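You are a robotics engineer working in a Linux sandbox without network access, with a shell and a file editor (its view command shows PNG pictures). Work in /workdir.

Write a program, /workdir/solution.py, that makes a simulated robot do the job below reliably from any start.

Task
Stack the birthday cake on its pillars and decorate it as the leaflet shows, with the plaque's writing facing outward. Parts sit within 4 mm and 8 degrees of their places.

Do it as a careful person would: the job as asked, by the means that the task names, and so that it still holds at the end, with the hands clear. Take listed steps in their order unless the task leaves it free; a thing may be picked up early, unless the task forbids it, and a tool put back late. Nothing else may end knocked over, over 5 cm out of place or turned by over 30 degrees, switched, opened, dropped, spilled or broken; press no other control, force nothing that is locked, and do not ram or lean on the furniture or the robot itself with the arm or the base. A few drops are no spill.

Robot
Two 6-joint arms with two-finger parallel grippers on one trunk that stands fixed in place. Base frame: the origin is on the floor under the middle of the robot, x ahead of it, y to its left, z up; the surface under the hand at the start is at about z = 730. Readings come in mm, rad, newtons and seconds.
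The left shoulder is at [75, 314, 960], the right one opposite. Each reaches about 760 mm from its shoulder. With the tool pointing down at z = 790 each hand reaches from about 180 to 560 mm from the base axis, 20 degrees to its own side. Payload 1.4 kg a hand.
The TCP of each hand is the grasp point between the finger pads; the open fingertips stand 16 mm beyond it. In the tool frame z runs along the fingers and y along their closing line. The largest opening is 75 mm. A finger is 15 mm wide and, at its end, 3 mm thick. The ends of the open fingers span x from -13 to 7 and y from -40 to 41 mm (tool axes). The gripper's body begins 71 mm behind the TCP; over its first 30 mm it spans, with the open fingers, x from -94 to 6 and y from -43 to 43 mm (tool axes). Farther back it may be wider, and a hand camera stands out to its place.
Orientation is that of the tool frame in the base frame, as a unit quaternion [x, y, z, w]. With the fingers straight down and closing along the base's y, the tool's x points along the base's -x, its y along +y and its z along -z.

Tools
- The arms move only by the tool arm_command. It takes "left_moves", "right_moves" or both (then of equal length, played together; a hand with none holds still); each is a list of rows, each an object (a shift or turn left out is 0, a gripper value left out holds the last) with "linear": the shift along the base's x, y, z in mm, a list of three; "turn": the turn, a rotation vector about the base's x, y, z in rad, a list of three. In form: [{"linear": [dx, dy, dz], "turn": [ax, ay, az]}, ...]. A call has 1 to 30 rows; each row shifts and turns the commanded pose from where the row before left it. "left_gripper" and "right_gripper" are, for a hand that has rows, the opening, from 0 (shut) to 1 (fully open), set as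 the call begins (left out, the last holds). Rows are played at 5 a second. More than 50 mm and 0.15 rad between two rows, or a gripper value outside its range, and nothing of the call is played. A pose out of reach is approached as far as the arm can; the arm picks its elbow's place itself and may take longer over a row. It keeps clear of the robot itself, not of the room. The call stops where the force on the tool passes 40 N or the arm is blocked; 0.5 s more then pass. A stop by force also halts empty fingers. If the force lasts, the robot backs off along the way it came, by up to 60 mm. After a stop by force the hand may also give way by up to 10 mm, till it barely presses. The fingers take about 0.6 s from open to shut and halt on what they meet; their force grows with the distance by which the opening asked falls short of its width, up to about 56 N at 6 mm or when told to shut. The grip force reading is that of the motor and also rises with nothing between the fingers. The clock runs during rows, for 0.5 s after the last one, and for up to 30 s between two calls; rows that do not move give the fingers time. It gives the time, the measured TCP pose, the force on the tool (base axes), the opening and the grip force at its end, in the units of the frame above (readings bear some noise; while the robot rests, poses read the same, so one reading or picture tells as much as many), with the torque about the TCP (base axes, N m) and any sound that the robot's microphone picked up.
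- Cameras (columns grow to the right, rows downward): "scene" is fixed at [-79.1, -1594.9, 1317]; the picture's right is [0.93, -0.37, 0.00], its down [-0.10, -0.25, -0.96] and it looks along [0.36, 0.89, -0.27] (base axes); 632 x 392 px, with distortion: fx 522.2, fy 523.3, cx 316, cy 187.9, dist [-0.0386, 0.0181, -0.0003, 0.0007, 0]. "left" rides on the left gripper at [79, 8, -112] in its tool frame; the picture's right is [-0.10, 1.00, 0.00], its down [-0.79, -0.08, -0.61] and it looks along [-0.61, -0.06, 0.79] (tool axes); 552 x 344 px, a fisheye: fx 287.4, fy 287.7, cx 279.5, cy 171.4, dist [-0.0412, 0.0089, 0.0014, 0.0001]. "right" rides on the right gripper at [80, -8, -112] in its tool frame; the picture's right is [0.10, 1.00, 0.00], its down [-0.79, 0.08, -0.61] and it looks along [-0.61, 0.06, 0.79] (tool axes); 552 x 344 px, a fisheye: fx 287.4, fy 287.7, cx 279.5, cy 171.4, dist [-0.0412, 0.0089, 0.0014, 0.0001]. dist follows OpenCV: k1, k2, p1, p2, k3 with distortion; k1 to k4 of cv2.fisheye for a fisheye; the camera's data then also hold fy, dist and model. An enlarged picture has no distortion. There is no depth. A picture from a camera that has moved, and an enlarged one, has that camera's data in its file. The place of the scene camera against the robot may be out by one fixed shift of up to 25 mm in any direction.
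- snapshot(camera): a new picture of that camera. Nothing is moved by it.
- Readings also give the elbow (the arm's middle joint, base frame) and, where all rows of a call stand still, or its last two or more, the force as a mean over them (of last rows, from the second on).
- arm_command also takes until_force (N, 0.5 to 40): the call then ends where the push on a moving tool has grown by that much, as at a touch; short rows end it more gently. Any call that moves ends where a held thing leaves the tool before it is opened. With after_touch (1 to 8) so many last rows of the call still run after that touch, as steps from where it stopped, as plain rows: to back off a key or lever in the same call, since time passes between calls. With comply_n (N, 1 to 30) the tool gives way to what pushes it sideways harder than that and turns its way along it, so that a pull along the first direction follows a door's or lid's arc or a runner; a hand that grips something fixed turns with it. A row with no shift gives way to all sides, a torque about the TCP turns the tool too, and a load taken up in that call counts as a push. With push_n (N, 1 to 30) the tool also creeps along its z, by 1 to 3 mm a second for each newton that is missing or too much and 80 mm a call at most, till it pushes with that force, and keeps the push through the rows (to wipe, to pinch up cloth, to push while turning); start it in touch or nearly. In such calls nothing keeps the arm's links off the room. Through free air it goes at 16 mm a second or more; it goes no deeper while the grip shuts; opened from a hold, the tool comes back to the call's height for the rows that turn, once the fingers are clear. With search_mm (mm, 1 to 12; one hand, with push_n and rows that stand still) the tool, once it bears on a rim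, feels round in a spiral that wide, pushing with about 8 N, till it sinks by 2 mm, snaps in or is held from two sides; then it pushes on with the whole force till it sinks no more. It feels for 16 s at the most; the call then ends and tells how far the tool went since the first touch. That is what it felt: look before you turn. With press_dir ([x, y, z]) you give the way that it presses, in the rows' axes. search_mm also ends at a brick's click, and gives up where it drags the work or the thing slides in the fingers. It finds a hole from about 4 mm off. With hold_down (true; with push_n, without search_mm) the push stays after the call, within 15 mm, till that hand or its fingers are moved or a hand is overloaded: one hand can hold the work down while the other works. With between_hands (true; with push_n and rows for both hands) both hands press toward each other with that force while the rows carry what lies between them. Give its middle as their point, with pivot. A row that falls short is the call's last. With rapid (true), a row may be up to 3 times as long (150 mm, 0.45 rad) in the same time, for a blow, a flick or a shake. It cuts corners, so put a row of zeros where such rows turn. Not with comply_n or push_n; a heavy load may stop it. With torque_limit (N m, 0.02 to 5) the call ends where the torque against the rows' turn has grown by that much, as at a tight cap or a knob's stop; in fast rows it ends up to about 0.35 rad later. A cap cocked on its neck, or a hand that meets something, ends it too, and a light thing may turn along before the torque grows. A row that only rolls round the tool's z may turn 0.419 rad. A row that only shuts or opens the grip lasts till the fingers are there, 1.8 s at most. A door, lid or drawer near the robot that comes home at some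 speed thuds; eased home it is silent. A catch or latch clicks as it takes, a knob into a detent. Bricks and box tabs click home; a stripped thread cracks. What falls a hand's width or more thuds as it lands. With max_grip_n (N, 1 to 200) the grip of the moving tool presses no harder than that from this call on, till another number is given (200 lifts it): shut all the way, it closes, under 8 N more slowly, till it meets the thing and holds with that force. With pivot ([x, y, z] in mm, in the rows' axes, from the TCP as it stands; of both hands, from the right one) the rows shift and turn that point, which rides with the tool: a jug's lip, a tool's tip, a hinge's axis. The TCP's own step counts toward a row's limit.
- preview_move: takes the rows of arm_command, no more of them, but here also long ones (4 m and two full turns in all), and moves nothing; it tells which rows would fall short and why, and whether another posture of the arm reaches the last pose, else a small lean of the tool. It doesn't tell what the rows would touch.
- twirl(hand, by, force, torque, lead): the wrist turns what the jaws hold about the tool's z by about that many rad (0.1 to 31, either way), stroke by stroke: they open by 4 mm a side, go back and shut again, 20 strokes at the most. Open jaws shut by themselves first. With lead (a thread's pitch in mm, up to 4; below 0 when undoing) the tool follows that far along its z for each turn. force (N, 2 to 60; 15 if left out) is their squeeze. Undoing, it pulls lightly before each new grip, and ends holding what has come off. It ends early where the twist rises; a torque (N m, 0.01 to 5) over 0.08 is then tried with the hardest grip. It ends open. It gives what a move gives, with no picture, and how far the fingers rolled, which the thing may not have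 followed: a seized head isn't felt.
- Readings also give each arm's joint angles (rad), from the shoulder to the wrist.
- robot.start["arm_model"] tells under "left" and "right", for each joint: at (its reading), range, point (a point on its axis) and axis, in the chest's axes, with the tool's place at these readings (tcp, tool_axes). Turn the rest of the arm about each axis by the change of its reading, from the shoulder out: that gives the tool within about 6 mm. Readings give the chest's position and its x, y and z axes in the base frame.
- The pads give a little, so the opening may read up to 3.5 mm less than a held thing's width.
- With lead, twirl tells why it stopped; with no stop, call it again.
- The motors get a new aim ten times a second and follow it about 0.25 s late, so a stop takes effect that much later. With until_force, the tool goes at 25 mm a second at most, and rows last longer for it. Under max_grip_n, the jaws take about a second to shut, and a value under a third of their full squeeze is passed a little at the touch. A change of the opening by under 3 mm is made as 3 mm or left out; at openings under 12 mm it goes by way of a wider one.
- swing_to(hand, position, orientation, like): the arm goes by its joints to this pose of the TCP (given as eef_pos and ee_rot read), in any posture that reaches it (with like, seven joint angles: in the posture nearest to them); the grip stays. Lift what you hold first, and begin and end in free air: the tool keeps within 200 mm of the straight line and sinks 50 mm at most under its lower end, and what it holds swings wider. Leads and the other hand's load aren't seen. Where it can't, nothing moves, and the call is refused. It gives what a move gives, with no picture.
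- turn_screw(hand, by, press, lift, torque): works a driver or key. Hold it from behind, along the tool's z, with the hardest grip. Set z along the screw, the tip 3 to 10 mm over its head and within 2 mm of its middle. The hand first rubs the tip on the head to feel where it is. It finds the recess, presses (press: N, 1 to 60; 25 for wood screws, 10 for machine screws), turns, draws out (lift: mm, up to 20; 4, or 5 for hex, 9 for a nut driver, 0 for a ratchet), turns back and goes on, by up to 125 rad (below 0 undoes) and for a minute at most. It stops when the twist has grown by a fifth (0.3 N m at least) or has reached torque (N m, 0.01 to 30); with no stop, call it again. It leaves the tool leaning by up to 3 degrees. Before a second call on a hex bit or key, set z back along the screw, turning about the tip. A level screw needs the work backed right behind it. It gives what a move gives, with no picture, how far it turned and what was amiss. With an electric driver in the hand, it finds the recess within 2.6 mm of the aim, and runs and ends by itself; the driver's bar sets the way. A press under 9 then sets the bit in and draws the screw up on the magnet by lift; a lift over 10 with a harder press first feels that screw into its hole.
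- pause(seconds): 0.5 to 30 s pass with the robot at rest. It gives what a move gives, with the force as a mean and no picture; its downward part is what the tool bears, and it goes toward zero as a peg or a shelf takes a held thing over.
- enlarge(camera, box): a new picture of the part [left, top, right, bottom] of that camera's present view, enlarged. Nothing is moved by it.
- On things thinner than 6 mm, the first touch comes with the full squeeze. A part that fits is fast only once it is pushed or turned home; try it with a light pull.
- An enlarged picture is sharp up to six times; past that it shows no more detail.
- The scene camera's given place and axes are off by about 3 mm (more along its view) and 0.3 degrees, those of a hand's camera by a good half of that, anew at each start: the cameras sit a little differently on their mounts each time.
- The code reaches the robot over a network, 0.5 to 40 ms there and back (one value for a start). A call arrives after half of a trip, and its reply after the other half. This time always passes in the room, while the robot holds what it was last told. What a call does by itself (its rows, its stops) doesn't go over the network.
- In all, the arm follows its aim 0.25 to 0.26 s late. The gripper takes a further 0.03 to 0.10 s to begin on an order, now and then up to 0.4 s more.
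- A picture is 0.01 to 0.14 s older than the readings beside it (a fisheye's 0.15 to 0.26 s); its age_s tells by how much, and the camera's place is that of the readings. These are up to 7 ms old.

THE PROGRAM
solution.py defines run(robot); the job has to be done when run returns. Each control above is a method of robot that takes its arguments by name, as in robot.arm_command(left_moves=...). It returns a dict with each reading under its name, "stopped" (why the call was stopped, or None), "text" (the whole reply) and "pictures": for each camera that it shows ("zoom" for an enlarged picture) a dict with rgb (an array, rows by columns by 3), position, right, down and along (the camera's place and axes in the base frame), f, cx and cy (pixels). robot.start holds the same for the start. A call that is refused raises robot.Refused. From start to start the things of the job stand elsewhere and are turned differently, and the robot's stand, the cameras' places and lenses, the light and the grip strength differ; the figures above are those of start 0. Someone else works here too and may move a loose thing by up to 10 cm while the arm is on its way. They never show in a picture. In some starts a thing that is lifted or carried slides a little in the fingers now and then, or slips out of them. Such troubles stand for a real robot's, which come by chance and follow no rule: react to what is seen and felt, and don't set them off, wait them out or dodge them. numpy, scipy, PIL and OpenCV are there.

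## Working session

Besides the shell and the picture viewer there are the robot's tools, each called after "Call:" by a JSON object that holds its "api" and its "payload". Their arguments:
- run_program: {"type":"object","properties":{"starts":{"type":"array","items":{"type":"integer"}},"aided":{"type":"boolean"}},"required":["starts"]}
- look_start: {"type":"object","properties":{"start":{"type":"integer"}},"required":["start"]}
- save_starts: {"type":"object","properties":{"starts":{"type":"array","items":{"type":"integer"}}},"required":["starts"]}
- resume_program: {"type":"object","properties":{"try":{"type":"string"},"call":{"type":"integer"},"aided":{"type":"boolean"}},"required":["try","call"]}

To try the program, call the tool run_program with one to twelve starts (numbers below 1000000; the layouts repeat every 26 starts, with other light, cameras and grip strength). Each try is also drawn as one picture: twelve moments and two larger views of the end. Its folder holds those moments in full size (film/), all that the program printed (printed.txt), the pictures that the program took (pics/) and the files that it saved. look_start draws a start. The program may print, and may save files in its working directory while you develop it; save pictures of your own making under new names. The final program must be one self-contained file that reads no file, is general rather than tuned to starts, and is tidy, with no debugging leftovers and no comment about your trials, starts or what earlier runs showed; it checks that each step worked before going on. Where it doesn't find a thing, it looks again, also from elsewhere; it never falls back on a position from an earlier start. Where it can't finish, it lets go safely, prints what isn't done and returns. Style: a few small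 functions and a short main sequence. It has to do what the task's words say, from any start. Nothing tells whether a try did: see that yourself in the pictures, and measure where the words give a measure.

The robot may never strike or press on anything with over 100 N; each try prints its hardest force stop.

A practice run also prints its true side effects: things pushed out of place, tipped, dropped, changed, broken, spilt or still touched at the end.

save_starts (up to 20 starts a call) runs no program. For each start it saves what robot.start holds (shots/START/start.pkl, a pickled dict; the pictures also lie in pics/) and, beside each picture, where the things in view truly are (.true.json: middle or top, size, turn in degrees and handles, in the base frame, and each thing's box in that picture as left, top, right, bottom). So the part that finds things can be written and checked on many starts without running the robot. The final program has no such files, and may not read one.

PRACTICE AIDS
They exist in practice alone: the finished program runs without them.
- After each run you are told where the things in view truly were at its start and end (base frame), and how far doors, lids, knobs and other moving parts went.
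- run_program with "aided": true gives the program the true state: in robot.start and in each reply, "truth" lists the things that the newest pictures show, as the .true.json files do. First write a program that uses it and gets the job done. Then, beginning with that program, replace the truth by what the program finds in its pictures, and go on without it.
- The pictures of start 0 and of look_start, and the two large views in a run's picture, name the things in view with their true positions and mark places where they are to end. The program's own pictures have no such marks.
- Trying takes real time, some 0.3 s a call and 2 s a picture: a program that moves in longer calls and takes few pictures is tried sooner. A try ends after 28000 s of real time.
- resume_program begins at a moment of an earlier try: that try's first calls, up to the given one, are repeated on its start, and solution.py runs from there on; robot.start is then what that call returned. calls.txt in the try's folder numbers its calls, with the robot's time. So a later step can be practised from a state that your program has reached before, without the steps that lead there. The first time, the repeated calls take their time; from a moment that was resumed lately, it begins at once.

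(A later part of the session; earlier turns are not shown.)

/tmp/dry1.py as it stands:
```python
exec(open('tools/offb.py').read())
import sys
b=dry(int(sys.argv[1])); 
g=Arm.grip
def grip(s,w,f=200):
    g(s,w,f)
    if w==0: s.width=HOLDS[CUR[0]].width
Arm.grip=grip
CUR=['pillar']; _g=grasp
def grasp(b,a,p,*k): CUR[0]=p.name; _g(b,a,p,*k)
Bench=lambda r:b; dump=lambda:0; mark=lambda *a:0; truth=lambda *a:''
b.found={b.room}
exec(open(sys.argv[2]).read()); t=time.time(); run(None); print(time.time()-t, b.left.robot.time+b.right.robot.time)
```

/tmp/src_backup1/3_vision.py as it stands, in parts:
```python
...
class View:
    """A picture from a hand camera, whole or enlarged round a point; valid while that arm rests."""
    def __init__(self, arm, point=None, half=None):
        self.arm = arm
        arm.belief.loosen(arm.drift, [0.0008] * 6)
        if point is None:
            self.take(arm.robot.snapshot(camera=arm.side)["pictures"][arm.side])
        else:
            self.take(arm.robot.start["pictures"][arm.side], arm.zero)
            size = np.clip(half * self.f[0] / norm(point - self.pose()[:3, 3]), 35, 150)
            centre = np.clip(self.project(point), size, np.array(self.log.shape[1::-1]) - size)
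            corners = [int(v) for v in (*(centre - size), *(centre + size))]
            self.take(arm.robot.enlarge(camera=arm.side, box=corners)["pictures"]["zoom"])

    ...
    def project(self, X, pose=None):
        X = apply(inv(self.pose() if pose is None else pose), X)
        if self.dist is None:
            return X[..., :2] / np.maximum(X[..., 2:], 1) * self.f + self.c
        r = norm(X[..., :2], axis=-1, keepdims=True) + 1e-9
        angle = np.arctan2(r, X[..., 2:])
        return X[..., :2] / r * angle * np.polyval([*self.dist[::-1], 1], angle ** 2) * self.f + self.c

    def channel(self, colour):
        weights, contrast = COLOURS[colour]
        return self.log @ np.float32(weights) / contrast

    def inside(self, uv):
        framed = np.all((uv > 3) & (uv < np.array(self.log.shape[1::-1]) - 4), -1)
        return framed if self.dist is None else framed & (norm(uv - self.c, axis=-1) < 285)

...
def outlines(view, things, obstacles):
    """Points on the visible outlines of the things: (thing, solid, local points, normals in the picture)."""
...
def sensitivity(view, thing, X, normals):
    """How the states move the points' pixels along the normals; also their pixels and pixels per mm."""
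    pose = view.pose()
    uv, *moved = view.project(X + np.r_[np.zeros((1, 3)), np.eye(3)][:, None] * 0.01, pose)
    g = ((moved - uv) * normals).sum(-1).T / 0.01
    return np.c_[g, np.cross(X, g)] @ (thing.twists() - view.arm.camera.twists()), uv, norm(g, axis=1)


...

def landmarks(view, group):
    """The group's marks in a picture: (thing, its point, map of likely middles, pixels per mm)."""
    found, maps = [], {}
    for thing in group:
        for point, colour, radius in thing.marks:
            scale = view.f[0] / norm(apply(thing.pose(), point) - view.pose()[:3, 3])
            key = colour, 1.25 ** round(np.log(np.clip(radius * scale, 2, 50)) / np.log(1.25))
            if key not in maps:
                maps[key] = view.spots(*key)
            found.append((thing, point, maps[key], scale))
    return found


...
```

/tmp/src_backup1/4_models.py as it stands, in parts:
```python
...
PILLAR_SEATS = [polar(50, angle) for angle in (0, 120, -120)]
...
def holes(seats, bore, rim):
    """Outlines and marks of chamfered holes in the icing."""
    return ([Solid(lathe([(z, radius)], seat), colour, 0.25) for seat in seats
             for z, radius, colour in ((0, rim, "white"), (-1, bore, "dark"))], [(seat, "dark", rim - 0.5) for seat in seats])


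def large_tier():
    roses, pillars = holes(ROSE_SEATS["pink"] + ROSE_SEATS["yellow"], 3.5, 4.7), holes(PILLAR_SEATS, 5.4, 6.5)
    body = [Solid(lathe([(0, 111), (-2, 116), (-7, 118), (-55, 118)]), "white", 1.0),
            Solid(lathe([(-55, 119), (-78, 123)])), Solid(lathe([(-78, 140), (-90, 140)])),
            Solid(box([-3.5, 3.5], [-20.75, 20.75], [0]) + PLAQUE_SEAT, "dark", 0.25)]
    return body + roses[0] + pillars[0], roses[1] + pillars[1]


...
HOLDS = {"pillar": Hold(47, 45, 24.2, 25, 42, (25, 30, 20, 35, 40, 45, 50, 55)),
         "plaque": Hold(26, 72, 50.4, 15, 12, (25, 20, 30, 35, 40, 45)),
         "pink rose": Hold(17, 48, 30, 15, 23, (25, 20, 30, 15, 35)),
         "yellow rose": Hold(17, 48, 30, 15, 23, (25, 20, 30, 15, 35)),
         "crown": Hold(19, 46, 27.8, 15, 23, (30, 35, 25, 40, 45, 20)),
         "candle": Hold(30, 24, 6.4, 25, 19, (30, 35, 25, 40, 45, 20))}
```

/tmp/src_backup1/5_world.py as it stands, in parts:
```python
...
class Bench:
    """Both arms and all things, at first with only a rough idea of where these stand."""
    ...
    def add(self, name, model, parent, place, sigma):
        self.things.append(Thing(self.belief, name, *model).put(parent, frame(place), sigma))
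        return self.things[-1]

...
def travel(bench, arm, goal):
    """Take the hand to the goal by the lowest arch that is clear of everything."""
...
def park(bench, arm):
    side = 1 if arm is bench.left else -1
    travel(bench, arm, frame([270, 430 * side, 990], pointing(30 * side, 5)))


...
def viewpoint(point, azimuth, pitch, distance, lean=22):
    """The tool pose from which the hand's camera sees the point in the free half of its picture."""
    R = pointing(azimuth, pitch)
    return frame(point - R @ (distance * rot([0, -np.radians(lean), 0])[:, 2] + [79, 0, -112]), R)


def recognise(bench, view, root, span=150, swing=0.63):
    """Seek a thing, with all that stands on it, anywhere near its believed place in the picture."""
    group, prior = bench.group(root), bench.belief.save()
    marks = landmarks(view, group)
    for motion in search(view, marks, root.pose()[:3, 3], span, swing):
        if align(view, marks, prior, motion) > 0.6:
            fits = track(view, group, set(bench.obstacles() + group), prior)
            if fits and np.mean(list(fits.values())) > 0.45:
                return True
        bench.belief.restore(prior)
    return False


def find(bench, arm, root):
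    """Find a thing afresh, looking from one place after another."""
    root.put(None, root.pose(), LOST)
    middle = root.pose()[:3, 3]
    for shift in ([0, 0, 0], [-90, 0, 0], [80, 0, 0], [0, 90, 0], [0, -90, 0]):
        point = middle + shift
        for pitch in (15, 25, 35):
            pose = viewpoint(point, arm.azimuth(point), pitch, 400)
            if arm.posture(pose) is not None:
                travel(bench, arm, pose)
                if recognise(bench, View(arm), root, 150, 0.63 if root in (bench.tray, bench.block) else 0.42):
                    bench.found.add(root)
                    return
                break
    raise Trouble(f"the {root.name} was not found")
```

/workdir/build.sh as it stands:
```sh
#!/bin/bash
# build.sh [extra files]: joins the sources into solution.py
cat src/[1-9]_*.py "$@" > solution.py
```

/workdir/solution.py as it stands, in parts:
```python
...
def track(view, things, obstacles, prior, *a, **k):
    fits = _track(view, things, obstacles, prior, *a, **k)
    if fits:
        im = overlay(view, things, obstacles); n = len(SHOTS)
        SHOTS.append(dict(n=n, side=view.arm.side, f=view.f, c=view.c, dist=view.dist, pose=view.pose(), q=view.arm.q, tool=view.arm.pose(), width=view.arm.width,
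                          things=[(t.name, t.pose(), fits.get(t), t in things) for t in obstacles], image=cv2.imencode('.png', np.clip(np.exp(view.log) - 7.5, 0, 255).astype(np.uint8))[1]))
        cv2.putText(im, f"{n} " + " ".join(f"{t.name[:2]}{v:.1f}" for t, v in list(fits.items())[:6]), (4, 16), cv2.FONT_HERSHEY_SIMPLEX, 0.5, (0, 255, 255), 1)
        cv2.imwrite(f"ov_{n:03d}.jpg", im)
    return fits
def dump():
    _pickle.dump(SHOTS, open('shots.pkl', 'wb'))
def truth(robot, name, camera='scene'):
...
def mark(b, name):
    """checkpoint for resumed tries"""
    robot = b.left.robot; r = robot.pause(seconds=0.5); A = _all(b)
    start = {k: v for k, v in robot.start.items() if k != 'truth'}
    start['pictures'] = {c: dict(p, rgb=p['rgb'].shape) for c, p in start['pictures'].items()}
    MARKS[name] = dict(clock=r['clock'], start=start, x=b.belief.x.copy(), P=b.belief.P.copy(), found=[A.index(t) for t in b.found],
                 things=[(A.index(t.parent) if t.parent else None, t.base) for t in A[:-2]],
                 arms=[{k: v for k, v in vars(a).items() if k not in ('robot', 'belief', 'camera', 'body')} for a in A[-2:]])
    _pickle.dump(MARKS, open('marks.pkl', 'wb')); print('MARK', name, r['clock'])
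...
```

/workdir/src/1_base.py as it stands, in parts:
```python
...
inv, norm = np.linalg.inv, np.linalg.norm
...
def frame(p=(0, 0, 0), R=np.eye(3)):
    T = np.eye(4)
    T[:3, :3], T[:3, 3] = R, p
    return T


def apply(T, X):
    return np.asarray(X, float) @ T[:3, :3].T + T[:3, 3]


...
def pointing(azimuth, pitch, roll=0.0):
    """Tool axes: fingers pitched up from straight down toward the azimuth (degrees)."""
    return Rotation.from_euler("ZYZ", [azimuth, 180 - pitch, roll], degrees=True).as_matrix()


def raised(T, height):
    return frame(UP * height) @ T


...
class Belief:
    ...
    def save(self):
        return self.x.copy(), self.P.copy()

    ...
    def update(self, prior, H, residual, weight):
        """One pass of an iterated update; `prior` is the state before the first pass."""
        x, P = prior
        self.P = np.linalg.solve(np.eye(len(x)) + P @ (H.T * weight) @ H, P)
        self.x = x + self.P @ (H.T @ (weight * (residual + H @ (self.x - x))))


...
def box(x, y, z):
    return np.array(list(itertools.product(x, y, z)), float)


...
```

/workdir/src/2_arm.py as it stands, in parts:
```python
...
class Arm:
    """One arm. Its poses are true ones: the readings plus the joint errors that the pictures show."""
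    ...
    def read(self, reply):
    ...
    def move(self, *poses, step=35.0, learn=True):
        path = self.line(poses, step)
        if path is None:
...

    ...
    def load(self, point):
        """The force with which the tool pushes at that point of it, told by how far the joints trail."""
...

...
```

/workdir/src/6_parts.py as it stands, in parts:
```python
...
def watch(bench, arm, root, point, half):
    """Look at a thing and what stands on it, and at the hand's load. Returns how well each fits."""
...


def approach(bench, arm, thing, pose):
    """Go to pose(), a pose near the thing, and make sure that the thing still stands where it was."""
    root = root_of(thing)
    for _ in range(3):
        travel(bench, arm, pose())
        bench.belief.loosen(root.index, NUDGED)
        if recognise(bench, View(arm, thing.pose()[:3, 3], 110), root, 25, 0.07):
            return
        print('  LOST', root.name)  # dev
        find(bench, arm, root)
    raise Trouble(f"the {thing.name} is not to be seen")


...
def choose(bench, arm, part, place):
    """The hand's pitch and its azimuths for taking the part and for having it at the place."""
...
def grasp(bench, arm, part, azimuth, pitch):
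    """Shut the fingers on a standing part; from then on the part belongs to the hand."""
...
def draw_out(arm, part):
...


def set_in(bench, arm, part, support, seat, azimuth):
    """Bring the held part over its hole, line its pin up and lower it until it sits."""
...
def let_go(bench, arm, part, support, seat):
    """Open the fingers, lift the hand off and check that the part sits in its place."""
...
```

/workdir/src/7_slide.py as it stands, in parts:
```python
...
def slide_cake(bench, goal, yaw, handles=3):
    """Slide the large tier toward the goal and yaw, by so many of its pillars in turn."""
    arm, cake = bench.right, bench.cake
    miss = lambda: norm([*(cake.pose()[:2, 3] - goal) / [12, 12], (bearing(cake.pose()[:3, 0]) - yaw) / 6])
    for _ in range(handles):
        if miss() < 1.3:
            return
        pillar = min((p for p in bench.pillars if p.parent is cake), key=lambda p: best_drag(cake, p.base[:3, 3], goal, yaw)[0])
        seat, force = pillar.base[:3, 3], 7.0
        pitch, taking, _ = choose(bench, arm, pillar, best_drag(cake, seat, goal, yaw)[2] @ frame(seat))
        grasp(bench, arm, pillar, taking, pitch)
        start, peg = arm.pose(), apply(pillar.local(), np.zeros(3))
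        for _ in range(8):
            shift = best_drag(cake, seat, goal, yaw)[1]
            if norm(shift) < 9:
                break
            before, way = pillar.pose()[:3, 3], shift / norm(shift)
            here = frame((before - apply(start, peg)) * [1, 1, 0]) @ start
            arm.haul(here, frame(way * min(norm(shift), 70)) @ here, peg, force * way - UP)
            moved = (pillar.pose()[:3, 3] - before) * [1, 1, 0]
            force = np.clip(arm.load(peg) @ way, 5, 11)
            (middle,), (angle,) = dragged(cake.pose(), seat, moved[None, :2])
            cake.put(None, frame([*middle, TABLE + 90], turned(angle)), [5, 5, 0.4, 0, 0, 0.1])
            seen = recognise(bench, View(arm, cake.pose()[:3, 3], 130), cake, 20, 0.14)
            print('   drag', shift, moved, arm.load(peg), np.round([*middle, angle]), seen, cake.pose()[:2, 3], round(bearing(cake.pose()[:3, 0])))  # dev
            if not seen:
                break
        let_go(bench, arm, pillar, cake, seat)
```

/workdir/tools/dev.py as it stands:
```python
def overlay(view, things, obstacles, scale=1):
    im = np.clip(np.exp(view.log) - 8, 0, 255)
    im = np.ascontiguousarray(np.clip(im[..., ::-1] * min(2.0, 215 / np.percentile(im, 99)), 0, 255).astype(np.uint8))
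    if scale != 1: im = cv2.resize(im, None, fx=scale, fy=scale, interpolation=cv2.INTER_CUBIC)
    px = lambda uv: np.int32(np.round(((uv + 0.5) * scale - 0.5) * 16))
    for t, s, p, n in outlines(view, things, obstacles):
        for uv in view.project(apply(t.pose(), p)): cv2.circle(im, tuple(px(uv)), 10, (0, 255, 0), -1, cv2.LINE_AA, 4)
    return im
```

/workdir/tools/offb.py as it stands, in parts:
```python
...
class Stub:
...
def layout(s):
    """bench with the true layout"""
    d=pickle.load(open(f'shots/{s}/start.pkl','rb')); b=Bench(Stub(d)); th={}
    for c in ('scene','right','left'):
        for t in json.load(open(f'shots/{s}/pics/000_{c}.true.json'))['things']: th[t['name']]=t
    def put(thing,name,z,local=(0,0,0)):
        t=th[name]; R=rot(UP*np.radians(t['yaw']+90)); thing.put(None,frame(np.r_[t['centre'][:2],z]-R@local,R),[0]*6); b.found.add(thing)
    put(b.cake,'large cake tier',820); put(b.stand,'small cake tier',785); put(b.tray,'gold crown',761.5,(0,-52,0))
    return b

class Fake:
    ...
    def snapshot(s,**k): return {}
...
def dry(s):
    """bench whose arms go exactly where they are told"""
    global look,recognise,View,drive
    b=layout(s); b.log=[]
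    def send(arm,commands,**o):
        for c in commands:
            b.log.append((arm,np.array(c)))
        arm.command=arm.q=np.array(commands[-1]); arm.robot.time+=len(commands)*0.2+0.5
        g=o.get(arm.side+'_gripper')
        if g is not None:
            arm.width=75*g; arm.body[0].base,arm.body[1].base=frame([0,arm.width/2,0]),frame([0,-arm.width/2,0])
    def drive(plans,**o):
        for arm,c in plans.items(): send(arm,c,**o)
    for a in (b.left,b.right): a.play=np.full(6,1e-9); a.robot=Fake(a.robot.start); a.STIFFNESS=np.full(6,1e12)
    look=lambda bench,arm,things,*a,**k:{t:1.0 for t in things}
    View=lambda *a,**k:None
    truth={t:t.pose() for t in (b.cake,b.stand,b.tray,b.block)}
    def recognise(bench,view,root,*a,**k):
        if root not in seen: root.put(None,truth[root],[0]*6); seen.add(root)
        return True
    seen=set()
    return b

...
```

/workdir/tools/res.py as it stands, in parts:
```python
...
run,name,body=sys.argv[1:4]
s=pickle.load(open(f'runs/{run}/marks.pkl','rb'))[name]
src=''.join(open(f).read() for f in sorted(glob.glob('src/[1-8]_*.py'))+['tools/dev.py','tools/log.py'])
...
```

View /workdir/view/m1.png

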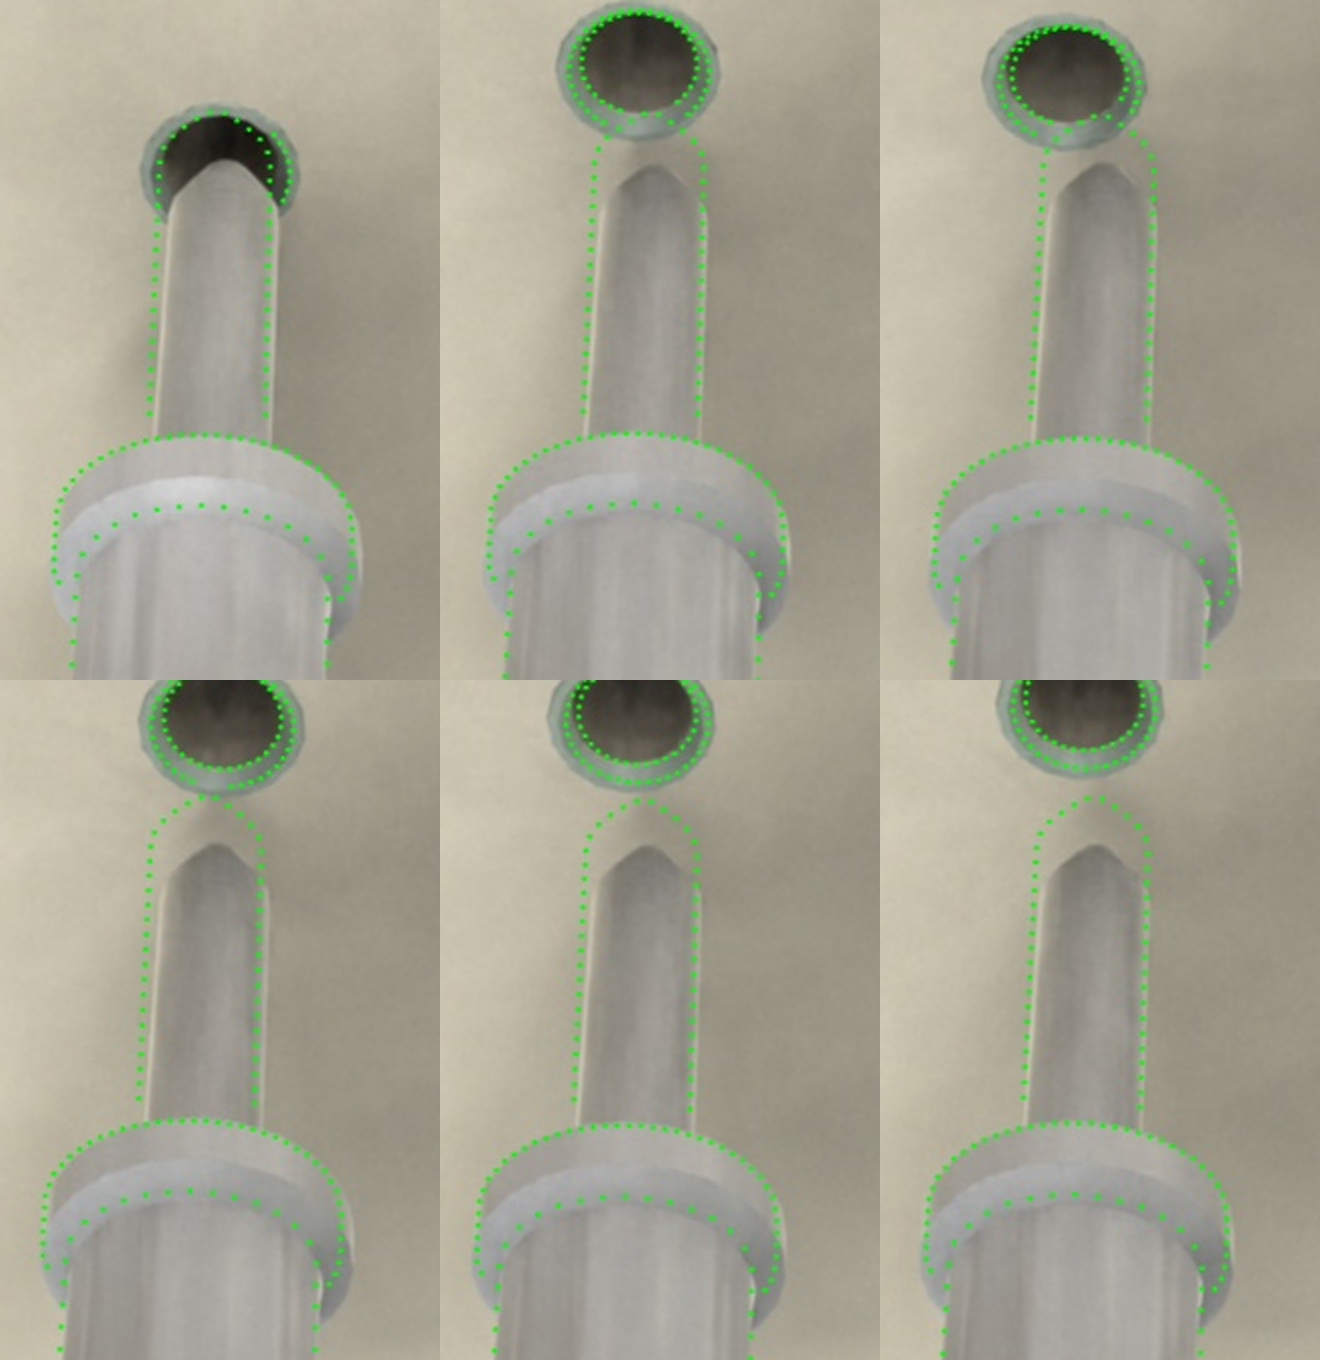

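```bash
cd /workdir; python3 - <<'E'
import json
seen=set()
for s in (0,3):
  for c in ('scene','right','left'):
    for t in json.load(open(f'shots/{s}/pics/000_{c}.true.json'))['things']:
        if t['name'] not in seen: seen.add(t['name']); print(t)
s=open('src/3_vision.py').read()
s=s.replace('''def landmarks(view, group):''','''def match(view, things, obstacles, prior, span=18):
    """Fit the belief coarsely by sliding the things' outlines over the picture as a whole."""
    samples, pose = outlines(view, things, obstacles), view.pose()
    grid = np.arange(-span, span + 1, 1.5)
    shifts, score, slopes = box(grid, grid, [-10, -5, 0, 5, 10]) @ pose[:3, :3].T, 0, {}
    if not samples:
        return
    X = [apply(thing.pose(), points) for thing, _, points, _ in samples]
    blur = 1.2 * view.f[0] / np.median(norm(np.concatenate(X) - pose[:3, 3], axis=1))
    for colour in {solid.colour for _, solid, _, _ in samples}:
        slopes[colour] = np.stack(np.gradient(cv2.GaussianBlur(view.channel(colour), (0, 0), blur))[::-1], -1) * 2.5 * blur
    for (_, solid, _, normals), points in zip(samples, X):
        some = slice(0, None, len(points) // 12 + 1)
        uv = view.project(points[some] + shifts[:, None], pose)
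        u, v = np.int32(np.clip(uv + 0.5, 0, np.array(view.log.shape[1::-1]) - 1)).transpose(2, 0, 1)
        score += (np.clip(-(slopes[solid.colour][v, u] * normals[some]).sum(-1), -0.1, 0.4) * view.inside(uv)).sum(1)
    shift = shifts[np.argmax(score * (1 - 0.2 * norm(shifts, axis=1) / span))]
    aims = [view.project(points.mean(0) + shift, pose) for points in X]
    for _ in range(3):
        rows = []
        for (thing, _, points, _), aim in zip(samples, aims):
            H, uv, scale = sensitivity(view, thing, apply(thing.pose(), [points.mean(0)] * 2), np.eye(2))
            rows.append((H, aim - uv[0], 1 / len(aims) / scale ** 2))
        view.arm.belief.update(prior, *(np.concatenate(column) for column in zip(*rows)))


def landmarks(view, group):''')
open('src/3_vision.py','w').write(s)
s=open('src/5_world.py').read()
s=s.replace('''def find(bench, arm, root):''','''def confirm(bench, view, root):
    """Fit a thing, with all that stands on it, if it is within two centimetres of its believed place."""
    group, obstacles, prior = bench.group(root), bench.obstacles(), bench.belief.save()
    match(view, group, obstacles, prior)
    fits = track(view, group, obstacles, prior)
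    if fits and np.mean(list(fits.values())) > 0.45:
        return True
    bench.belief.restore(prior)
    return False


def find(bench, arm, root):''')
s=s.replace("def recognise(bench, view, root, span=150, swing=0.63):","def recognise(bench, view, root, swing):").replace("root.pose()[:3, 3], span, swing)","root.pose()[:3, 3], 150, swing)").replace("View(arm), root, 150, 0.63","View(arm), root, 0.63")
open('src/5_world.py','w').write(s)
s=open('src/6_parts.py').read()
s=s.replace("if recognise(bench, View(arm, thing.pose()[:3, 3], 110), root, 25, 0.07):","if confirm(bench, View(arm, thing.pose()[:3, 3], 110), root):")
open('src/6_parts.py','w').write(s)
s=open('src/7_slide.py').read()
s=s.replace("recognise(bench, View(arm, cake.pose()[:3, 3], 130), cake, 20, 0.14)","confirm(bench, View(arm, cake.pose()[:3, 3], 130), cake)")
open('src/7_slide.py','w').write(s)
s=open('src/4_models.py').read()
s=s.replace("holes(PILLAR_SEATS, 5.4, 6.5)","holes(PILLAR_SEATS, 5.6, 7.5)")
open('src/4_models.py','w').write(s)
s=open('tools/offb.py').read()
s=s.replace("global look,recognise,View,drive","global look,recognise,View,drive,confirm").replace("    seen=set()\n","    seen=set(); confirm=lambda *a:True\n")
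open('tools/offb.py','w').write(s)
E
cat > tools/log.py <<'E'


# ---- development logging
import pickle as _pickle
np.set_printoptions(precision=1, suppress=True, linewidth=200)
SHOTS, MARKS, CURRENT = [], {}, {}
def _all(b): return b.things + [t for a in (b.left, b.right) for t in a.body + [a.camera]] + [b.left, b.right]
def _state(b, dtype=float):
    A = _all(b); used = np.flatnonzero(np.diag(b.belief.P) > 0)
    return dict(x=b.belief.x.copy(), used=used, P=b.belief.P[np.ix_(used, used)].astype(dtype), found=[A.index(t) for t in b.found],
                things=[(A.index(t.parent) if t.parent else None, t.base) for t in A[:-2]],
                arms=[{k: v for k, v in vars(a).items() if k not in ('robot', 'belief', 'camera', 'body')} for a in A[-2:]])
def _start(robot):
    start = {k: v for k, v in robot.start.items() if k != 'truth'}
    start['pictures'] = {c: dict(p, rgb=p['rgb'].shape) for c, p in start['pictures'].items()}
    return start
def _rebuild(robot, start, s):
    robot.start = dict(start, pictures={c: dict(p, rgb=np.zeros(p['rgb'], np.uint8)) for c, p in start['pictures'].items()})
    keep = Arm.synchronise; Arm.synchronise = lambda self: None
    b = Bench(robot); Arm.synchronise = keep; A = _all(b)
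    b.belief.x, b.found = s['x'].copy(), {A[k] for k in s['found']}
    b.belief.P[:] = 0; b.belief.P[np.ix_(s['used'], s['used'])] = s['P']
    for t, (p, base) in zip(A, s['things']): t.parent, t.base = (None if p is None else A[p]), base
    for a, d in zip(A[-2:], s['arms']): vars(a).update(d)
    return b
_init = Bench.__init__
def _bench_init(self, robot): _init(self, robot); CURRENT['bench'] = self
Bench.__init__ = _bench_init
_take = View.take
def _view_take(self, picture, q=None):
    _take(self, picture, q); b = CURRENT['bench']
    if q is None:
        self.n = len(SHOTS)
        SHOTS.append(dict(side=self.arm.side, f=self.f, c=self.c, dist=self.dist, on_tool=self.on_tool, prior=_state(b, np.float32),
                          image=cv2.imencode('.png', picture['rgb'])[1]))
View.take = _view_take
_track = track
def track(view, things, obstacles, prior, *a, **k):
    fits = _track(view, things, obstacles, prior, *a, **k)
    im = overlay(view, things, obstacles); n = view.n; A = _all(CURRENT['bench'])
    SHOTS[n].update(things=[A.index(t) for t in things], fits={A.index(t): v for t, v in fits.items()}, x=view.arm.belief.x.copy())
    cv2.putText(im, f"{n} " + " ".join(f"{t.name[:2]}{v:.1f}" for t, v in list(fits.items())[:8]), (4, im.shape[0] - 6), cv2.FONT_HERSHEY_SIMPLEX, 0.5, (0, 255, 255), 1)
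    cv2.imwrite(f"ov_{n:03d}.jpg", im); print(f'[{n}]', end='')
    return fits
def dump():
    _pickle.dump((_start(CURRENT['bench'].left.robot), SHOTS), open('shots.pkl', 'wb'))
def truth(robot, name, camera='scene'):
    return [(t['centre'], t['yaw'], t['tilt']) for t in robot.snapshot(camera=camera).get('truth', []) if name in t['name']]
def mark(b, name):
    """checkpoint for resumed tries"""
    robot = b.left.robot; r = robot.pause(seconds=0.5)
    MARKS[name] = dict(_state(b), clock=r['clock'], start=_start(robot))
    _pickle.dump(MARKS, open('marks.pkl', 'wb')); print('MARK', name, r['clock'])
def restore(robot):
    import base64, zlib
    s = _pickle.loads(zlib.decompress(base64.b64decode(STATE)))
    return _rebuild(robot, s['start'], s)
E
cat > tools/shot.py <<'E'
# offline access to the logged pictures: b,view,things=shot('037_start29',5)
exec(open('tools/offb.py').read())
_keep=(track,View.take); exec(open('tools/log.py').read()); track,View.take=_keep
np.set_printoptions(precision=2,suppress=True,linewidth=200)
_cache={}
def shots(run):
    if run not in _cache: _cache[run]=pickle.load(open(f'runs/{run}/shots.pkl','rb'))
    return _cache[run][1]
def shot(run,n,post=False):
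    s=shots(run)[n]; b=_rebuild(Stub(None),_cache[run][0],s['prior']); v=View.__new__(View)
    v.arm=getattr(b,s['side']); v.f,v.c,v.dist,v.on_tool=s['f'],s['c'],s['dist'],s['on_tool']
    v.rgb=cv2.imdecode(s['image'],1); v.log=np.log(cv2.GaussianBlur(v.rgb.astype(np.float32),(0,0),0.8)+8)
    if post and 'x' in s: b.belief.x=s['x'].copy()
    A=_all(b); return b,v,[A[k] for k in s.get('things',[])]
E
cat > /tmp/run4.py <<'E'
def survey(bench):
    L,R=bench.left,bench.right
    park(bench,R); find(bench,L,bench.tray); find(bench,L,bench.cake); park(bench,L)
    find(bench,R,bench.cake); find(bench,R,bench.stand); find(bench,R,bench.block)
def run(robot):
  try:
    bench=Bench(robot); L,R=bench.left,bench.right; cake=bench.cake
    survey(bench)
    print([t for t in robot.snapshot(camera='right').get('truth',[]) if 'pillar' in t['name'] or 'plaque' in t['name']])
    T=bench.group(bench.tray)
    for arm,other,part in ((R,L,bench.pillars[0]),(R,L,bench.plaque),(L,R,T[5]),(L,R,T[9]),(L,R,T[10])):
      try:
        s=1 if arm is L else -1
        place=frame([400,0,960]); support,seat=part.parent,part.base[:3,3]
        pitch,taking,setting=choose(bench,arm,part,place)
        grasp(bench,arm,part,taking,pitch); T0=arm.pose(); draw_out(arm,part)
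        travel(bench,arm,frame([400,0,990],pointing(-15*s*(part is not bench.plaque),pitch))); watch(bench,arm,cake,part.pose()[:3,3],50)
        p=part.pose()[:3,3]
        for az,d in ((80*s,190),(45*s,190)):
            travel(bench,other,viewpoint(p,az,72,d,20)); print(part.name,'side view',len(SHOTS)); View(other,p,70)
            print([t for t in robot.snapshot(camera=other.side).get('truth',[]) if t['centre'][2]>900])
        park(bench,other)
        travel(bench,arm,raised(T0,HOLDS[part.name].pin+25)); set_in(bench,arm,part,support,seat,taking); let_go(bench,arm,part,support,seat)
      except Trouble as e:
        print('TROUBLE',e)
        if part.parent is arm: arm.grip(50); part.put(None,frame([2000,0,0]),[0]*6); arm.move(raised(arm.pose(),60))
      park(bench,arm)
  finally: dump()
E
python3 /tmp/dry1.py 7 /tmp/run4.py 2>&1 | grep -v "hover\|  in \|down\|grasp\|left " | tail -20
```

```text
{'name': 'large cake tier', 'centre': [571.0, -36.0, 775.0], 'size': [280.0, 280.0, 90.0], 'yaw': -96.0, 'tilt': 0, 'foot_top_z': [730.0, 820.0], 'box': [290, 186, 367, 234]}
{'name': 'small cake tier', 'centre': [558.0, -297.0, 807.0], 'size': [168.0, 168.0, 74.0], 'yaw': -95.0, 'tilt': 0, 'foot_top_z': [770.0, 844.0], 'box': [333, 204, 391, 239]}
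{'name': 'pink sugar rose', 'centre': [401.0, 368.0, 760.0], 'size': [32.0, 32.0, 44.0], 'yaw': -78.0, 'tilt': 0, 'foot_top_z': [738.0, 783.0], 'box': [248, 182, 256, 188]}
{'name': 'yellow sugar rose', 'centre': [412.0, 317.0, 760.0], 'size': [32.0, 32.0, 44.0], 'yaw': -78.0, 'tilt': 0, 'foot_top_z': [738.0, 783.0], 'box': [253, 184, 262, 190]}
{'name': 'gold crown', 'centre': [484.0, 226.0, 765.0], 'size': [31.0, 31.0, 55.0], 'yaw': -78.0, 'tilt': 0, 'foot_top_z': [738.0, 793.0], 'box': [278, 184, 287, 195]}
{'name': 'blue candle', 'centre': [495.0, 176.0, 782.0], 'size': [15.0, 15.0, 79.0], 'yaw': -78.0, 'tilt': 0, 'foot_top_z': [743.0, 822.0], 'box': [288, 184, 292, 197]}
Traceback (most recent call last):
  File "/tmp/dry1.py", line 13, in <module>
    exec(open(sys.argv[2]).read()); t=time.time(); run(None); print(time.time()-t, b.left.robot.time+b.right.robot.time)
                                                   ~~~^^^^^^
  File "<string>", line 9, in run
AttributeError: 'NoneType' object has no attribute 'snapshot'
```

```bash
cd /workdir; sed -i 's/run(None)/run(b.left.robot)/' /tmp/dry1.py; sed -i 's/^Bench=lambda/SHOTS=[]; Bench=lambda/' /tmp/dry1.py; python3 /tmp/dry1.py 7 /tmp/run4.py 2>&1 | grep -v "hover\|  in \|down\|grasp\|left " | tail -32
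```

```text
[]
  choose pillar [ 11.4  35.  -39.7  41.4]
pillar side view 0
[]
pillar side view 0
[]
  choose plaque [-5.8 45.   0.   0. ]
TROUBLE no way to bring the plaque to its place
  choose yellow rose [  1.2  35.  -16.9 -41.4]
yellow rose side view 0
[]
yellow rose side view 0
[]
  choose crown [  4.5  45.   -7.8 -41.4]
crown side view 0
[]
crown side view 0
[]
  choose candle [ 11.5  30.  -27.7 -41.4]
candle side view 0
[]
candle side view 0
[]
12.771800994873047 225.59999999999997
```

```bash
cd /workdir; python3 - <<'E'
s=open('/tmp/run4.py').read()
s=s.replace("        pitch,taking,setting=choose(bench,arm,part,place)\n","        if part.name=='pillar': support,seat=cake,PILLAR_SEATS[2]; place=cake.pose()@frame(seat)\n        pitch,taking,setting=choose(bench,arm,part,place)\n")
s=s.replace("travel(bench,arm,raised(T0,HOLDS[part.name].pin+25)); set_in(bench,arm,part,support,seat,taking)","set_in(bench,arm,part,support,seat,setting if support is cake else taking)")
open('/tmp/run4.py','w').write(s)
E
python3 /tmp/dry1.py 7 /tmp/run4.py 2>&1 | grep  "choose\|TROU"; ./build.sh tools/dev.py tools/log.py /tmp/run4.py
```

```text
  choose pillar [ 11.5  30.  -39.7  24.4]
  choose plaque [10.6 30.   0.   0. ]
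  choose yellow rose [  1.2  35.  -16.9 -41.4]
  choose crown [  4.5  45.   -7.8 -41.4]
  choose candle [ 11.5  30.  -27.7 -41.4]
```

Call:
{"api": "run_program", "payload": {"starts": [29,33], "aided": true}}

```text
start 29: the program ran to its end; ended at 404 s after 202 calls; force stops 0; side effects: none; picture: runs/038_start29/film.png
truly, at the start (base frame, mm): large cake tier middle [610.0, -39.0, 775.0], turned -87.0 degrees; small cake tier middle [564.0, -293.0, 807.0], turned -94.0 degrees; pink sugar rose middle [510.0, 382.0, 760.0], turned -91.0 degrees; yellow sugar rose middle [509.0, 330.0, 760.0], turned -91.0 degrees; pink sugar rose middle [507.0, 278.0, 760.0], turned -91.0 degrees; yellow sugar rose middle [506.0, 226.0, 760.0], turned -91.0 degrees; yellow sugar rose middle [505.0, 174.0, 760.0], turned -91.0 degrees; pink sugar rose middle [561.0, 380.0, 760.0], turned -91.0 degrees; yellow sugar rose middle [559.0, 328.0, 760.0], turned -91.0 degrees; pink sugar rose middle [558.0, 276.0, 760.0], turned -91.0 degrees; gold crown middle [557.0, 224.0, 765.0], turned -91.0 degrees; blue candle middle [556.0, 172.0, 782.0], turned -91.0 degrees; blue candle middle [612.0, 379.0, 782.0], turned -91.0 degrees; blue candle middle [610.0, 327.0, 782.0], turned -91.0 degrees; blue candle middle [609.0, 275.0, 782.0], turned -91.0 degrees; blue candle middle [608.0, 223.0, 782.0], turned -91.0 degrees
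truly, at the end (base frame, mm): large cake tier middle [610.0, -39.0, 775.0], turned -87.0 degrees; small cake tier middle [564.0, -293.0, 807.0], turned -94.0 degrees; pink sugar rose middle [510.0, 382.0, 760.0], turned -91.0 degrees; yellow sugar rose middle [508.0, 330.0, 760.0], turned -91.0 degrees; pink sugar rose middle [507.0, 278.0, 760.0], turned -91.0 degrees; yellow sugar rose middle [506.0, 226.0, 760.0], turned -91.0 degrees; yellow sugar rose middle [504.0, 174.0, 760.0], turned -93.0 degrees; yellow sugar rose middle [559.0, 328.0, 760.0], turned -91.0 degrees; pink sugar rose middle [558.0, 276.0, 760.0], turned -91.0 degrees; gold crown middle [345.0, 48.0, 744.0], turned -133.0 degrees; blue candle middle [555.0, 173.0, 782.0], turned -87.0 degrees; blue candle middle [612.0, 379.0, 782.0], turned -91.0 degrees; blue candle middle [610.0, 327.0, 782.0], turned -91.0 degrees; blue candle middle [609.0, 275.0, 782.0], turned -91.0 degrees; blue candle middle [608.0, 223.0, 782.0], turned -91.0 degrees; blue candle middle [606.0, 171.0, 782.0], turned -91.0 degrees
 [-0.5 -0.3] 10.1
[13]   hover [-0.9 -0.9] 10.6 0.47 0.95 -> [-0.8 -0.2] 8.1
[14]   hover [-0.9 -0.8] 8.1 0.39 0.89 -> [-0.7 -0.6] 8.8
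   in 3 [-0.7 -0.3 -0.3]
   in 8 [-0.9  0.1 -9. ]
   down [-0.7 -1.2 -2.2] [-0.6 -0.1 -1.1]   pushed [-4.6 -2.4 -3.3] [ 0.   0.1 -7.7]
[15]  left 0.42 [ 0.  -0.  -1.3] [-0.4 -0.6  0. ]
  choose plaque [10.3 30.  17.9  0. ]
[16][17][18]  grasp err [ 0.3 -0.2  1.3] width 50.5
[19]plaque side view 20
[]
plaque side view 21
[]
[22][23]   hover [-0.2 -2.3] 8.6 0.68 0 -> [-0.6 -1.8] 8.6
   in 3 [ 0.5  0.9 -1.8]
   in 8 [ 2.1 -2.2 -4.5]
   down [ 0.4  1.6 -1.4] [-0.  -0.3 -2. ]   pushed [-0.   1.9 -1.8] [-0.5 -0.2 -6.5]
[24]  left 0.47 [-0.  0. -0.] [ 0.1  0.3 -0.1]
  choose yellow rose [  1.1  35.  -16.1 -41.4]
[25][26][27]  grasp err [-0.2  0.3  0.3] width 29.8
[28]yellow rose side view 29
[{'name': 'yellow sugar rose', 'centre': [398.0, 0.0, 969.0], 'size': [32.0, 32.0, 44.0], 'yaw': -92.0, 'tilt': 5, 'foot_top_z': [945.0, 992.0]}]
yellow rose side view 30
[{'name': 'yellow sugar rose', 'centre': [399.0, -1.0, 969.0], 'size': [32.0, 32.0, 44.0], 'yaw': -92.0, 'tilt': 5, 'foot_top_z': [945.0, 992.0]}]
[31][32]   hover [0.5 0.5] 9.5 1.0 0 -> [-0.1  0.2] 9.2
   in 3 [-0.4 -0.2 -1. ]
   in 8 [ 0.  -0.5 -7.7]
   down [-0.7  0.  -1.6] [-0.1  0.1 -1.4]   pushed [-1.1  0.2 -2.7] [-0.6  0.3 -6.7]
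[33]  left 1.0 [-0.  -0.  -1.3] [0.1 0.1 0. ]
  choose crown [  3.7  45.  -22.7 -41.4]
[34][35][36]  grasp err [ 0.3 -0.8  0.8] width 28.8
[37]crown side view 38
[{'name': 'gold crown', 'centre': [394.0, -6.0, 969.0], 'size': [31.0, 31.0, 55.0], 'yaw': -85.0, 'tilt': 2, 'foot_top_z': [941.0, 997.0]}]
crown side view 39
[{'name': 'gold crown', 'centre': [394.0, -6.0, 969.0], 'size': [31.0, 31.0, 55.0], 'yaw': -85.0, 'tilt': 2, 'foot_top_z': [941.0, 997.0]}]
TROUBLE no clear way for the right arm
  choose candle [ 11.5  30.  -13.4 -26.4]
[40][41][42]  grasp err [ 0.1  0.1 -0.2] width 6.5
[43]candle side view 44
[{'name': 'blue candle', 'centre': [395.0, -9.0, 978.0], 'size': [15.0, 15.0, 79.0], 'yaw': -92.0, 'tilt': 0, 'foot_top_z': [938.0, 1018.0]}]
candle side view 45
[{'name': 'blue candle', 'centre': [395.0, -9.0, 978.0], 'size': [15.0, 15.0, 79.0], 'yaw': -91.0, 'tilt': 0, 'foot_top_z': [939.0, 1018.0]}]
[46][47]   hover [-1.6 -0.6] 8.8 0.74 0 -> [ 0.7 -0.4] 7.0
   in 3 [-0.2 -0.4 -2.1]
   in 8 [-0.5 -0.5 -5.8]
   down [-0.6  0.5  1.2] [ 1.1 -0.3 -3.6]   pushed [-1.2  0.5 -0.7] [ 0.  -0.  -7.9]
[48]  left 0.74 [0.1 0.2 1.4] [-0.2  0.1 -0. ]

start 33: the program ran to its end; ended at 398 s after 203 calls; force stops 0; side effects: cake crown is still touched; picture: runs/038_start33/film.png
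truly, at the start (base frame, mm): large cake tier middle [566.0, -34.0, 775.0], turned -84.0 degrees; small cake tier middle [550.0, -293.0, 807.0], turned -87.0 degrees; pink sugar rose middle [400.0, 349.0, 760.0], turned -62.0 degrees; yellow sugar rose middle [425.0, 304.0, 760.0], turned -62.0 degrees; pink sugar rose middle [449.0, 258.0, 760.0], turned -62.0 degrees; yellow sugar rose middle [474.0, 212.0, 760.0], turned -62.0 degrees; yellow sugar rose middle [499.0, 167.0, 760.0], turned -62.0 degrees; pink sugar rose middle [445.0, 374.0, 760.0], turned -62.0 degrees; yellow sugar rose middle [470.0, 328.0, 760.0], turned -62.0 degrees; pink sugar rose middle [494.0, 282.0, 760.0], turned -62.0 degrees; gold crown middle [519.0, 237.0, 765.0], turned -62.0 degrees; blue candle middle [544.0, 191.0, 782.0], turned -62.0 degrees; blue candle middle [490.0, 398.0, 782.0], turned -62.0 degrees; blue candle middle [514.0, 352.0, 782.0], turned -62.0 degrees; blue candle middle [539.0, 307.0, 782.0], turned -62.0 degrees; blue candle middle [564.0, 261.0, 782.0], turned -62.0 degrees
truly, at the end (base frame, mm): large cake tier middle [566.0, -34.0, 775.0], turned -84.0 degrees; small cake tier middle [550.0, -293.0, 807.0], turned -87.0 degrees; pink sugar rose middle [400.0, 349.0, 760.0], turned -62.0 degrees; yellow sugar rose middle [425.0, 304.0, 760.0], turned -62.0 degrees; pink sugar rose middle [449.0, 258.0, 760.0], turned -62.0 degrees; yellow sugar rose middle [474.0, 212.0, 760.0], turned -62.0 degrees; yellow sugar rose middle [498.0, 167.0, 760.0], turned -63.0 degrees; pink sugar rose middle [445.0, 374.0, 760.0], turned -62.0 degrees; yellow sugar rose middle [470.0, 328.0, 760.0], turned -62.0 degrees; pink sugar rose middle [494.0, 282.0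, 760.0], turned -62.0 degrees; gold crown middle [95.0, 91.0, 153.0], turned 94.0 degrees; blue candle middle [544.0, 191.0, 782.0], turned -62.0 degrees; blue candle middle [490.0, 398.0, 782.0], turned -62.0 degrees; blue candle middle [514.0, 352.0, 782.0], turned -62.0 degrees; blue candle middle [539.0, 307.0, 782.0], turned -62.0 degrees; blue candle middle [564.0, 261.0, 782.0], turned -62.0 degrees
de view 10
[]
[11][12]   hover [-1.4  0.4] 11.4 0.31 0.88 -> [0.3 1. ] 9.4
   in 3 [-0.9  0.2 -4.4]
   in 8 [-0.5  1.1 -5.8]
   down [ 0.7  0.6 -3.2] [-0.2 -0.1 -1.4]   pushed [-2.7  1.  -7.2] [-1.  -0.7 -5.3]
[13]  left 0.4 [ 0.   0.  -1.1] [-0.6 -1.  -0. ]
  choose plaque [10.6 30.  -0.5  0. ]
[14][15][16]  grasp err [-0.1  0.2  0.6] width 50.7
[17]plaque side view 18
[]
plaque side view 19
[]
[20][21]   hover [-0.1 -0.2] 8.7 0.72 0 -> [-0.1 -0.2] 8.7
   in 3 [-0.4  0.9 -1.9]
   in 8 [ 1.4 -0.3 -7.3]
   down [ 0.6 -1.2 -0.1] [-0.1  0.2 -1.7]   pushed [-0.1 -0.9 -1.1] [-1.1  0.4 -5.3]
[22]  left 0.71 [ 0.  -0.  -0.2] [-0.1  0.2 -0.1]
  choose yellow rose [  0.9  35.  -18.4 -41.4]
[23][24][25]  grasp err [-0.5 -0.3  0.1] width 29.8
[26]yellow rose side view 27
[{'name': 'yellow sugar rose', 'centre': [416.0, 0.0, 969.0], 'size': [32.0, 32.0, 44.0], 'yaw': -59.0, 'tilt': 2, 'foot_top_z': [945.0, 992.0]}]
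yellow rose side view 28
[{'name': 'yellow sugar rose', 'centre': [416.0, 0.0, 969.0], 'size': [32.0, 32.0, 44.0], 'yaw': -59.0, 'tilt': 2, 'foot_top_z': [946.0, 992.0]}]
[29][30]   hover [-3.  -3.4] 8.3 0.99 0 -> [-1.2 -2.2] 9.0
[31]   hover [-0.6 -1.3] 8.7 0.98 0 -> [-1.4 -2.2] 8.8
   in 3 [-1.4  0.5 -2.3]
   in 8 [-0.1 -0.4 -7.4]
   down [-1.   0.4 -2.3] [-0.8  0.3 -0.4]   pushed [-1.9  0.7 -3.3] [-1.   0.4 -6. ]
[32]  left 0.99 [-0.1 -0.1 -1.9] [ 0.4 -0.4  0. ]
  choose crown [  4.5  45.   -8.1 -41.4]
[33][34][35]  grasp err [-0.4 -0.1  0.5] width 29.6
[36]crown side view 37
[{'name': 'gold crown', 'centre': [415.0, -1.0, 970.0], 'size': [31.0, 31.0, 55.0], 'yaw': -68.0, 'tilt': 1, 'foot_top_z': [942.0, 998.0]}]
crown side view 38
[{'name': 'gold crown', 'centre': [415.0, -2.0, 970.0], 'size': [31.0, 31.0, 55.0], 'yaw': -68.0, 'tilt': 1, 'foot_top_z': [942.0, 998.0]}]
TROUBLE no clear way for the right arm
  choose candle [ 11.5  30.  -13.2 -56.4]
[39][40][41]  grasp err [0.4 0.  1.6] width 7.0
[42]candle side view 43
[{'name': 'blue candle', 'centre': [416.0, -2.0, 977.0], 'size': [15.0, 15.0, 79.0], 'yaw': -64.0, 'tilt': 0, 'foot_top_z': [937.0, 1016.0]}]
candle side view 44
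[{'name': 'blue candle', 'centre': [416.0, -2.0, 977.0], 'size': [15.0, 15.0, 79.0], 'yaw': -64.0, 'tilt': 0, 'foot_top_z': [937.0, 1017.0]}]
[45][46]   hover [-2.4 -1.4] 9.0 0.75 0 -> [-0.8 -0.6] 9.9
   in 3 [-1.   0.2 -1.1]
   in 8 [-0.3 -0.6 -6.6]
   down [-1.1 -0.6 -0.2] [ 0.9  0.  -3.4]   pushed [-1.5 -0.3 -1.2] [-0.   0.2 -7.7]
[47]  left 0.78 [0.1 0.1 1.2] [-0.3  0.3 -0. ]
```

```bash
cd /workdir; head -20 runs/038_start33/printed.txt | cut -c1-600; cat > /tmp/v.py <<'E'
exec(open('tools/shot.py').read())
ims=[]
for n in (9,18,27,37,43,10):
    b,v,_=shot('038_start33',n); held=[t for a in (b.left,b.right) for t in b.group(a)[1:]]
    im=overlay(v,held,[],1.3); cv2.putText(im,str(n),(5,20),0,0.6,(0,255,255)); ims.append(im)
cv2.imwrite('view/m1.png',np.vstack([np.hstack(ims[:3]),np.hstack(ims[3:])]))
E
python3 /tmp/v.py
```

```text
[0][1][2][3][4][]
  choose pillar [ 11.6  30.  -28.9  26.1]
[5][6][7]  grasp err [-0.1  0.1 -0.6] width 21.9
[8]pillar side view 9
[]
pillar side view 10
[]
[11][12]   hover [-1.4  0.4] 11.4 0.31 0.88 -> [0.3 1. ] 9.4
   in 3 [-0.9  0.2 -4.4]
   in 8 [-0.5  1.1 -5.8]
   down [ 0.7  0.6 -3.2] [-0.2 -0.1 -1.4]   pushed [-2.7  1.  -7.2] [-1.  -0.7 -5.3]
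[13]  left 0.4 [ 0.   0.  -1.1] [-0.6 -1.  -0. ]
  choose plaque [10.6 30.  -0.5  0. ]
[14][15][16]  grasp err [-0.1  0.2  0.6] width 50.7
[17]plaque side view 18
[]
plaque side view 19
[]
[20][21]   hover [-0.1 -0.2] 8.7 0.72 0 -> [-0.1 -0.2] 8.7
   in 3 [-0.4  0.9 -1.9]
```

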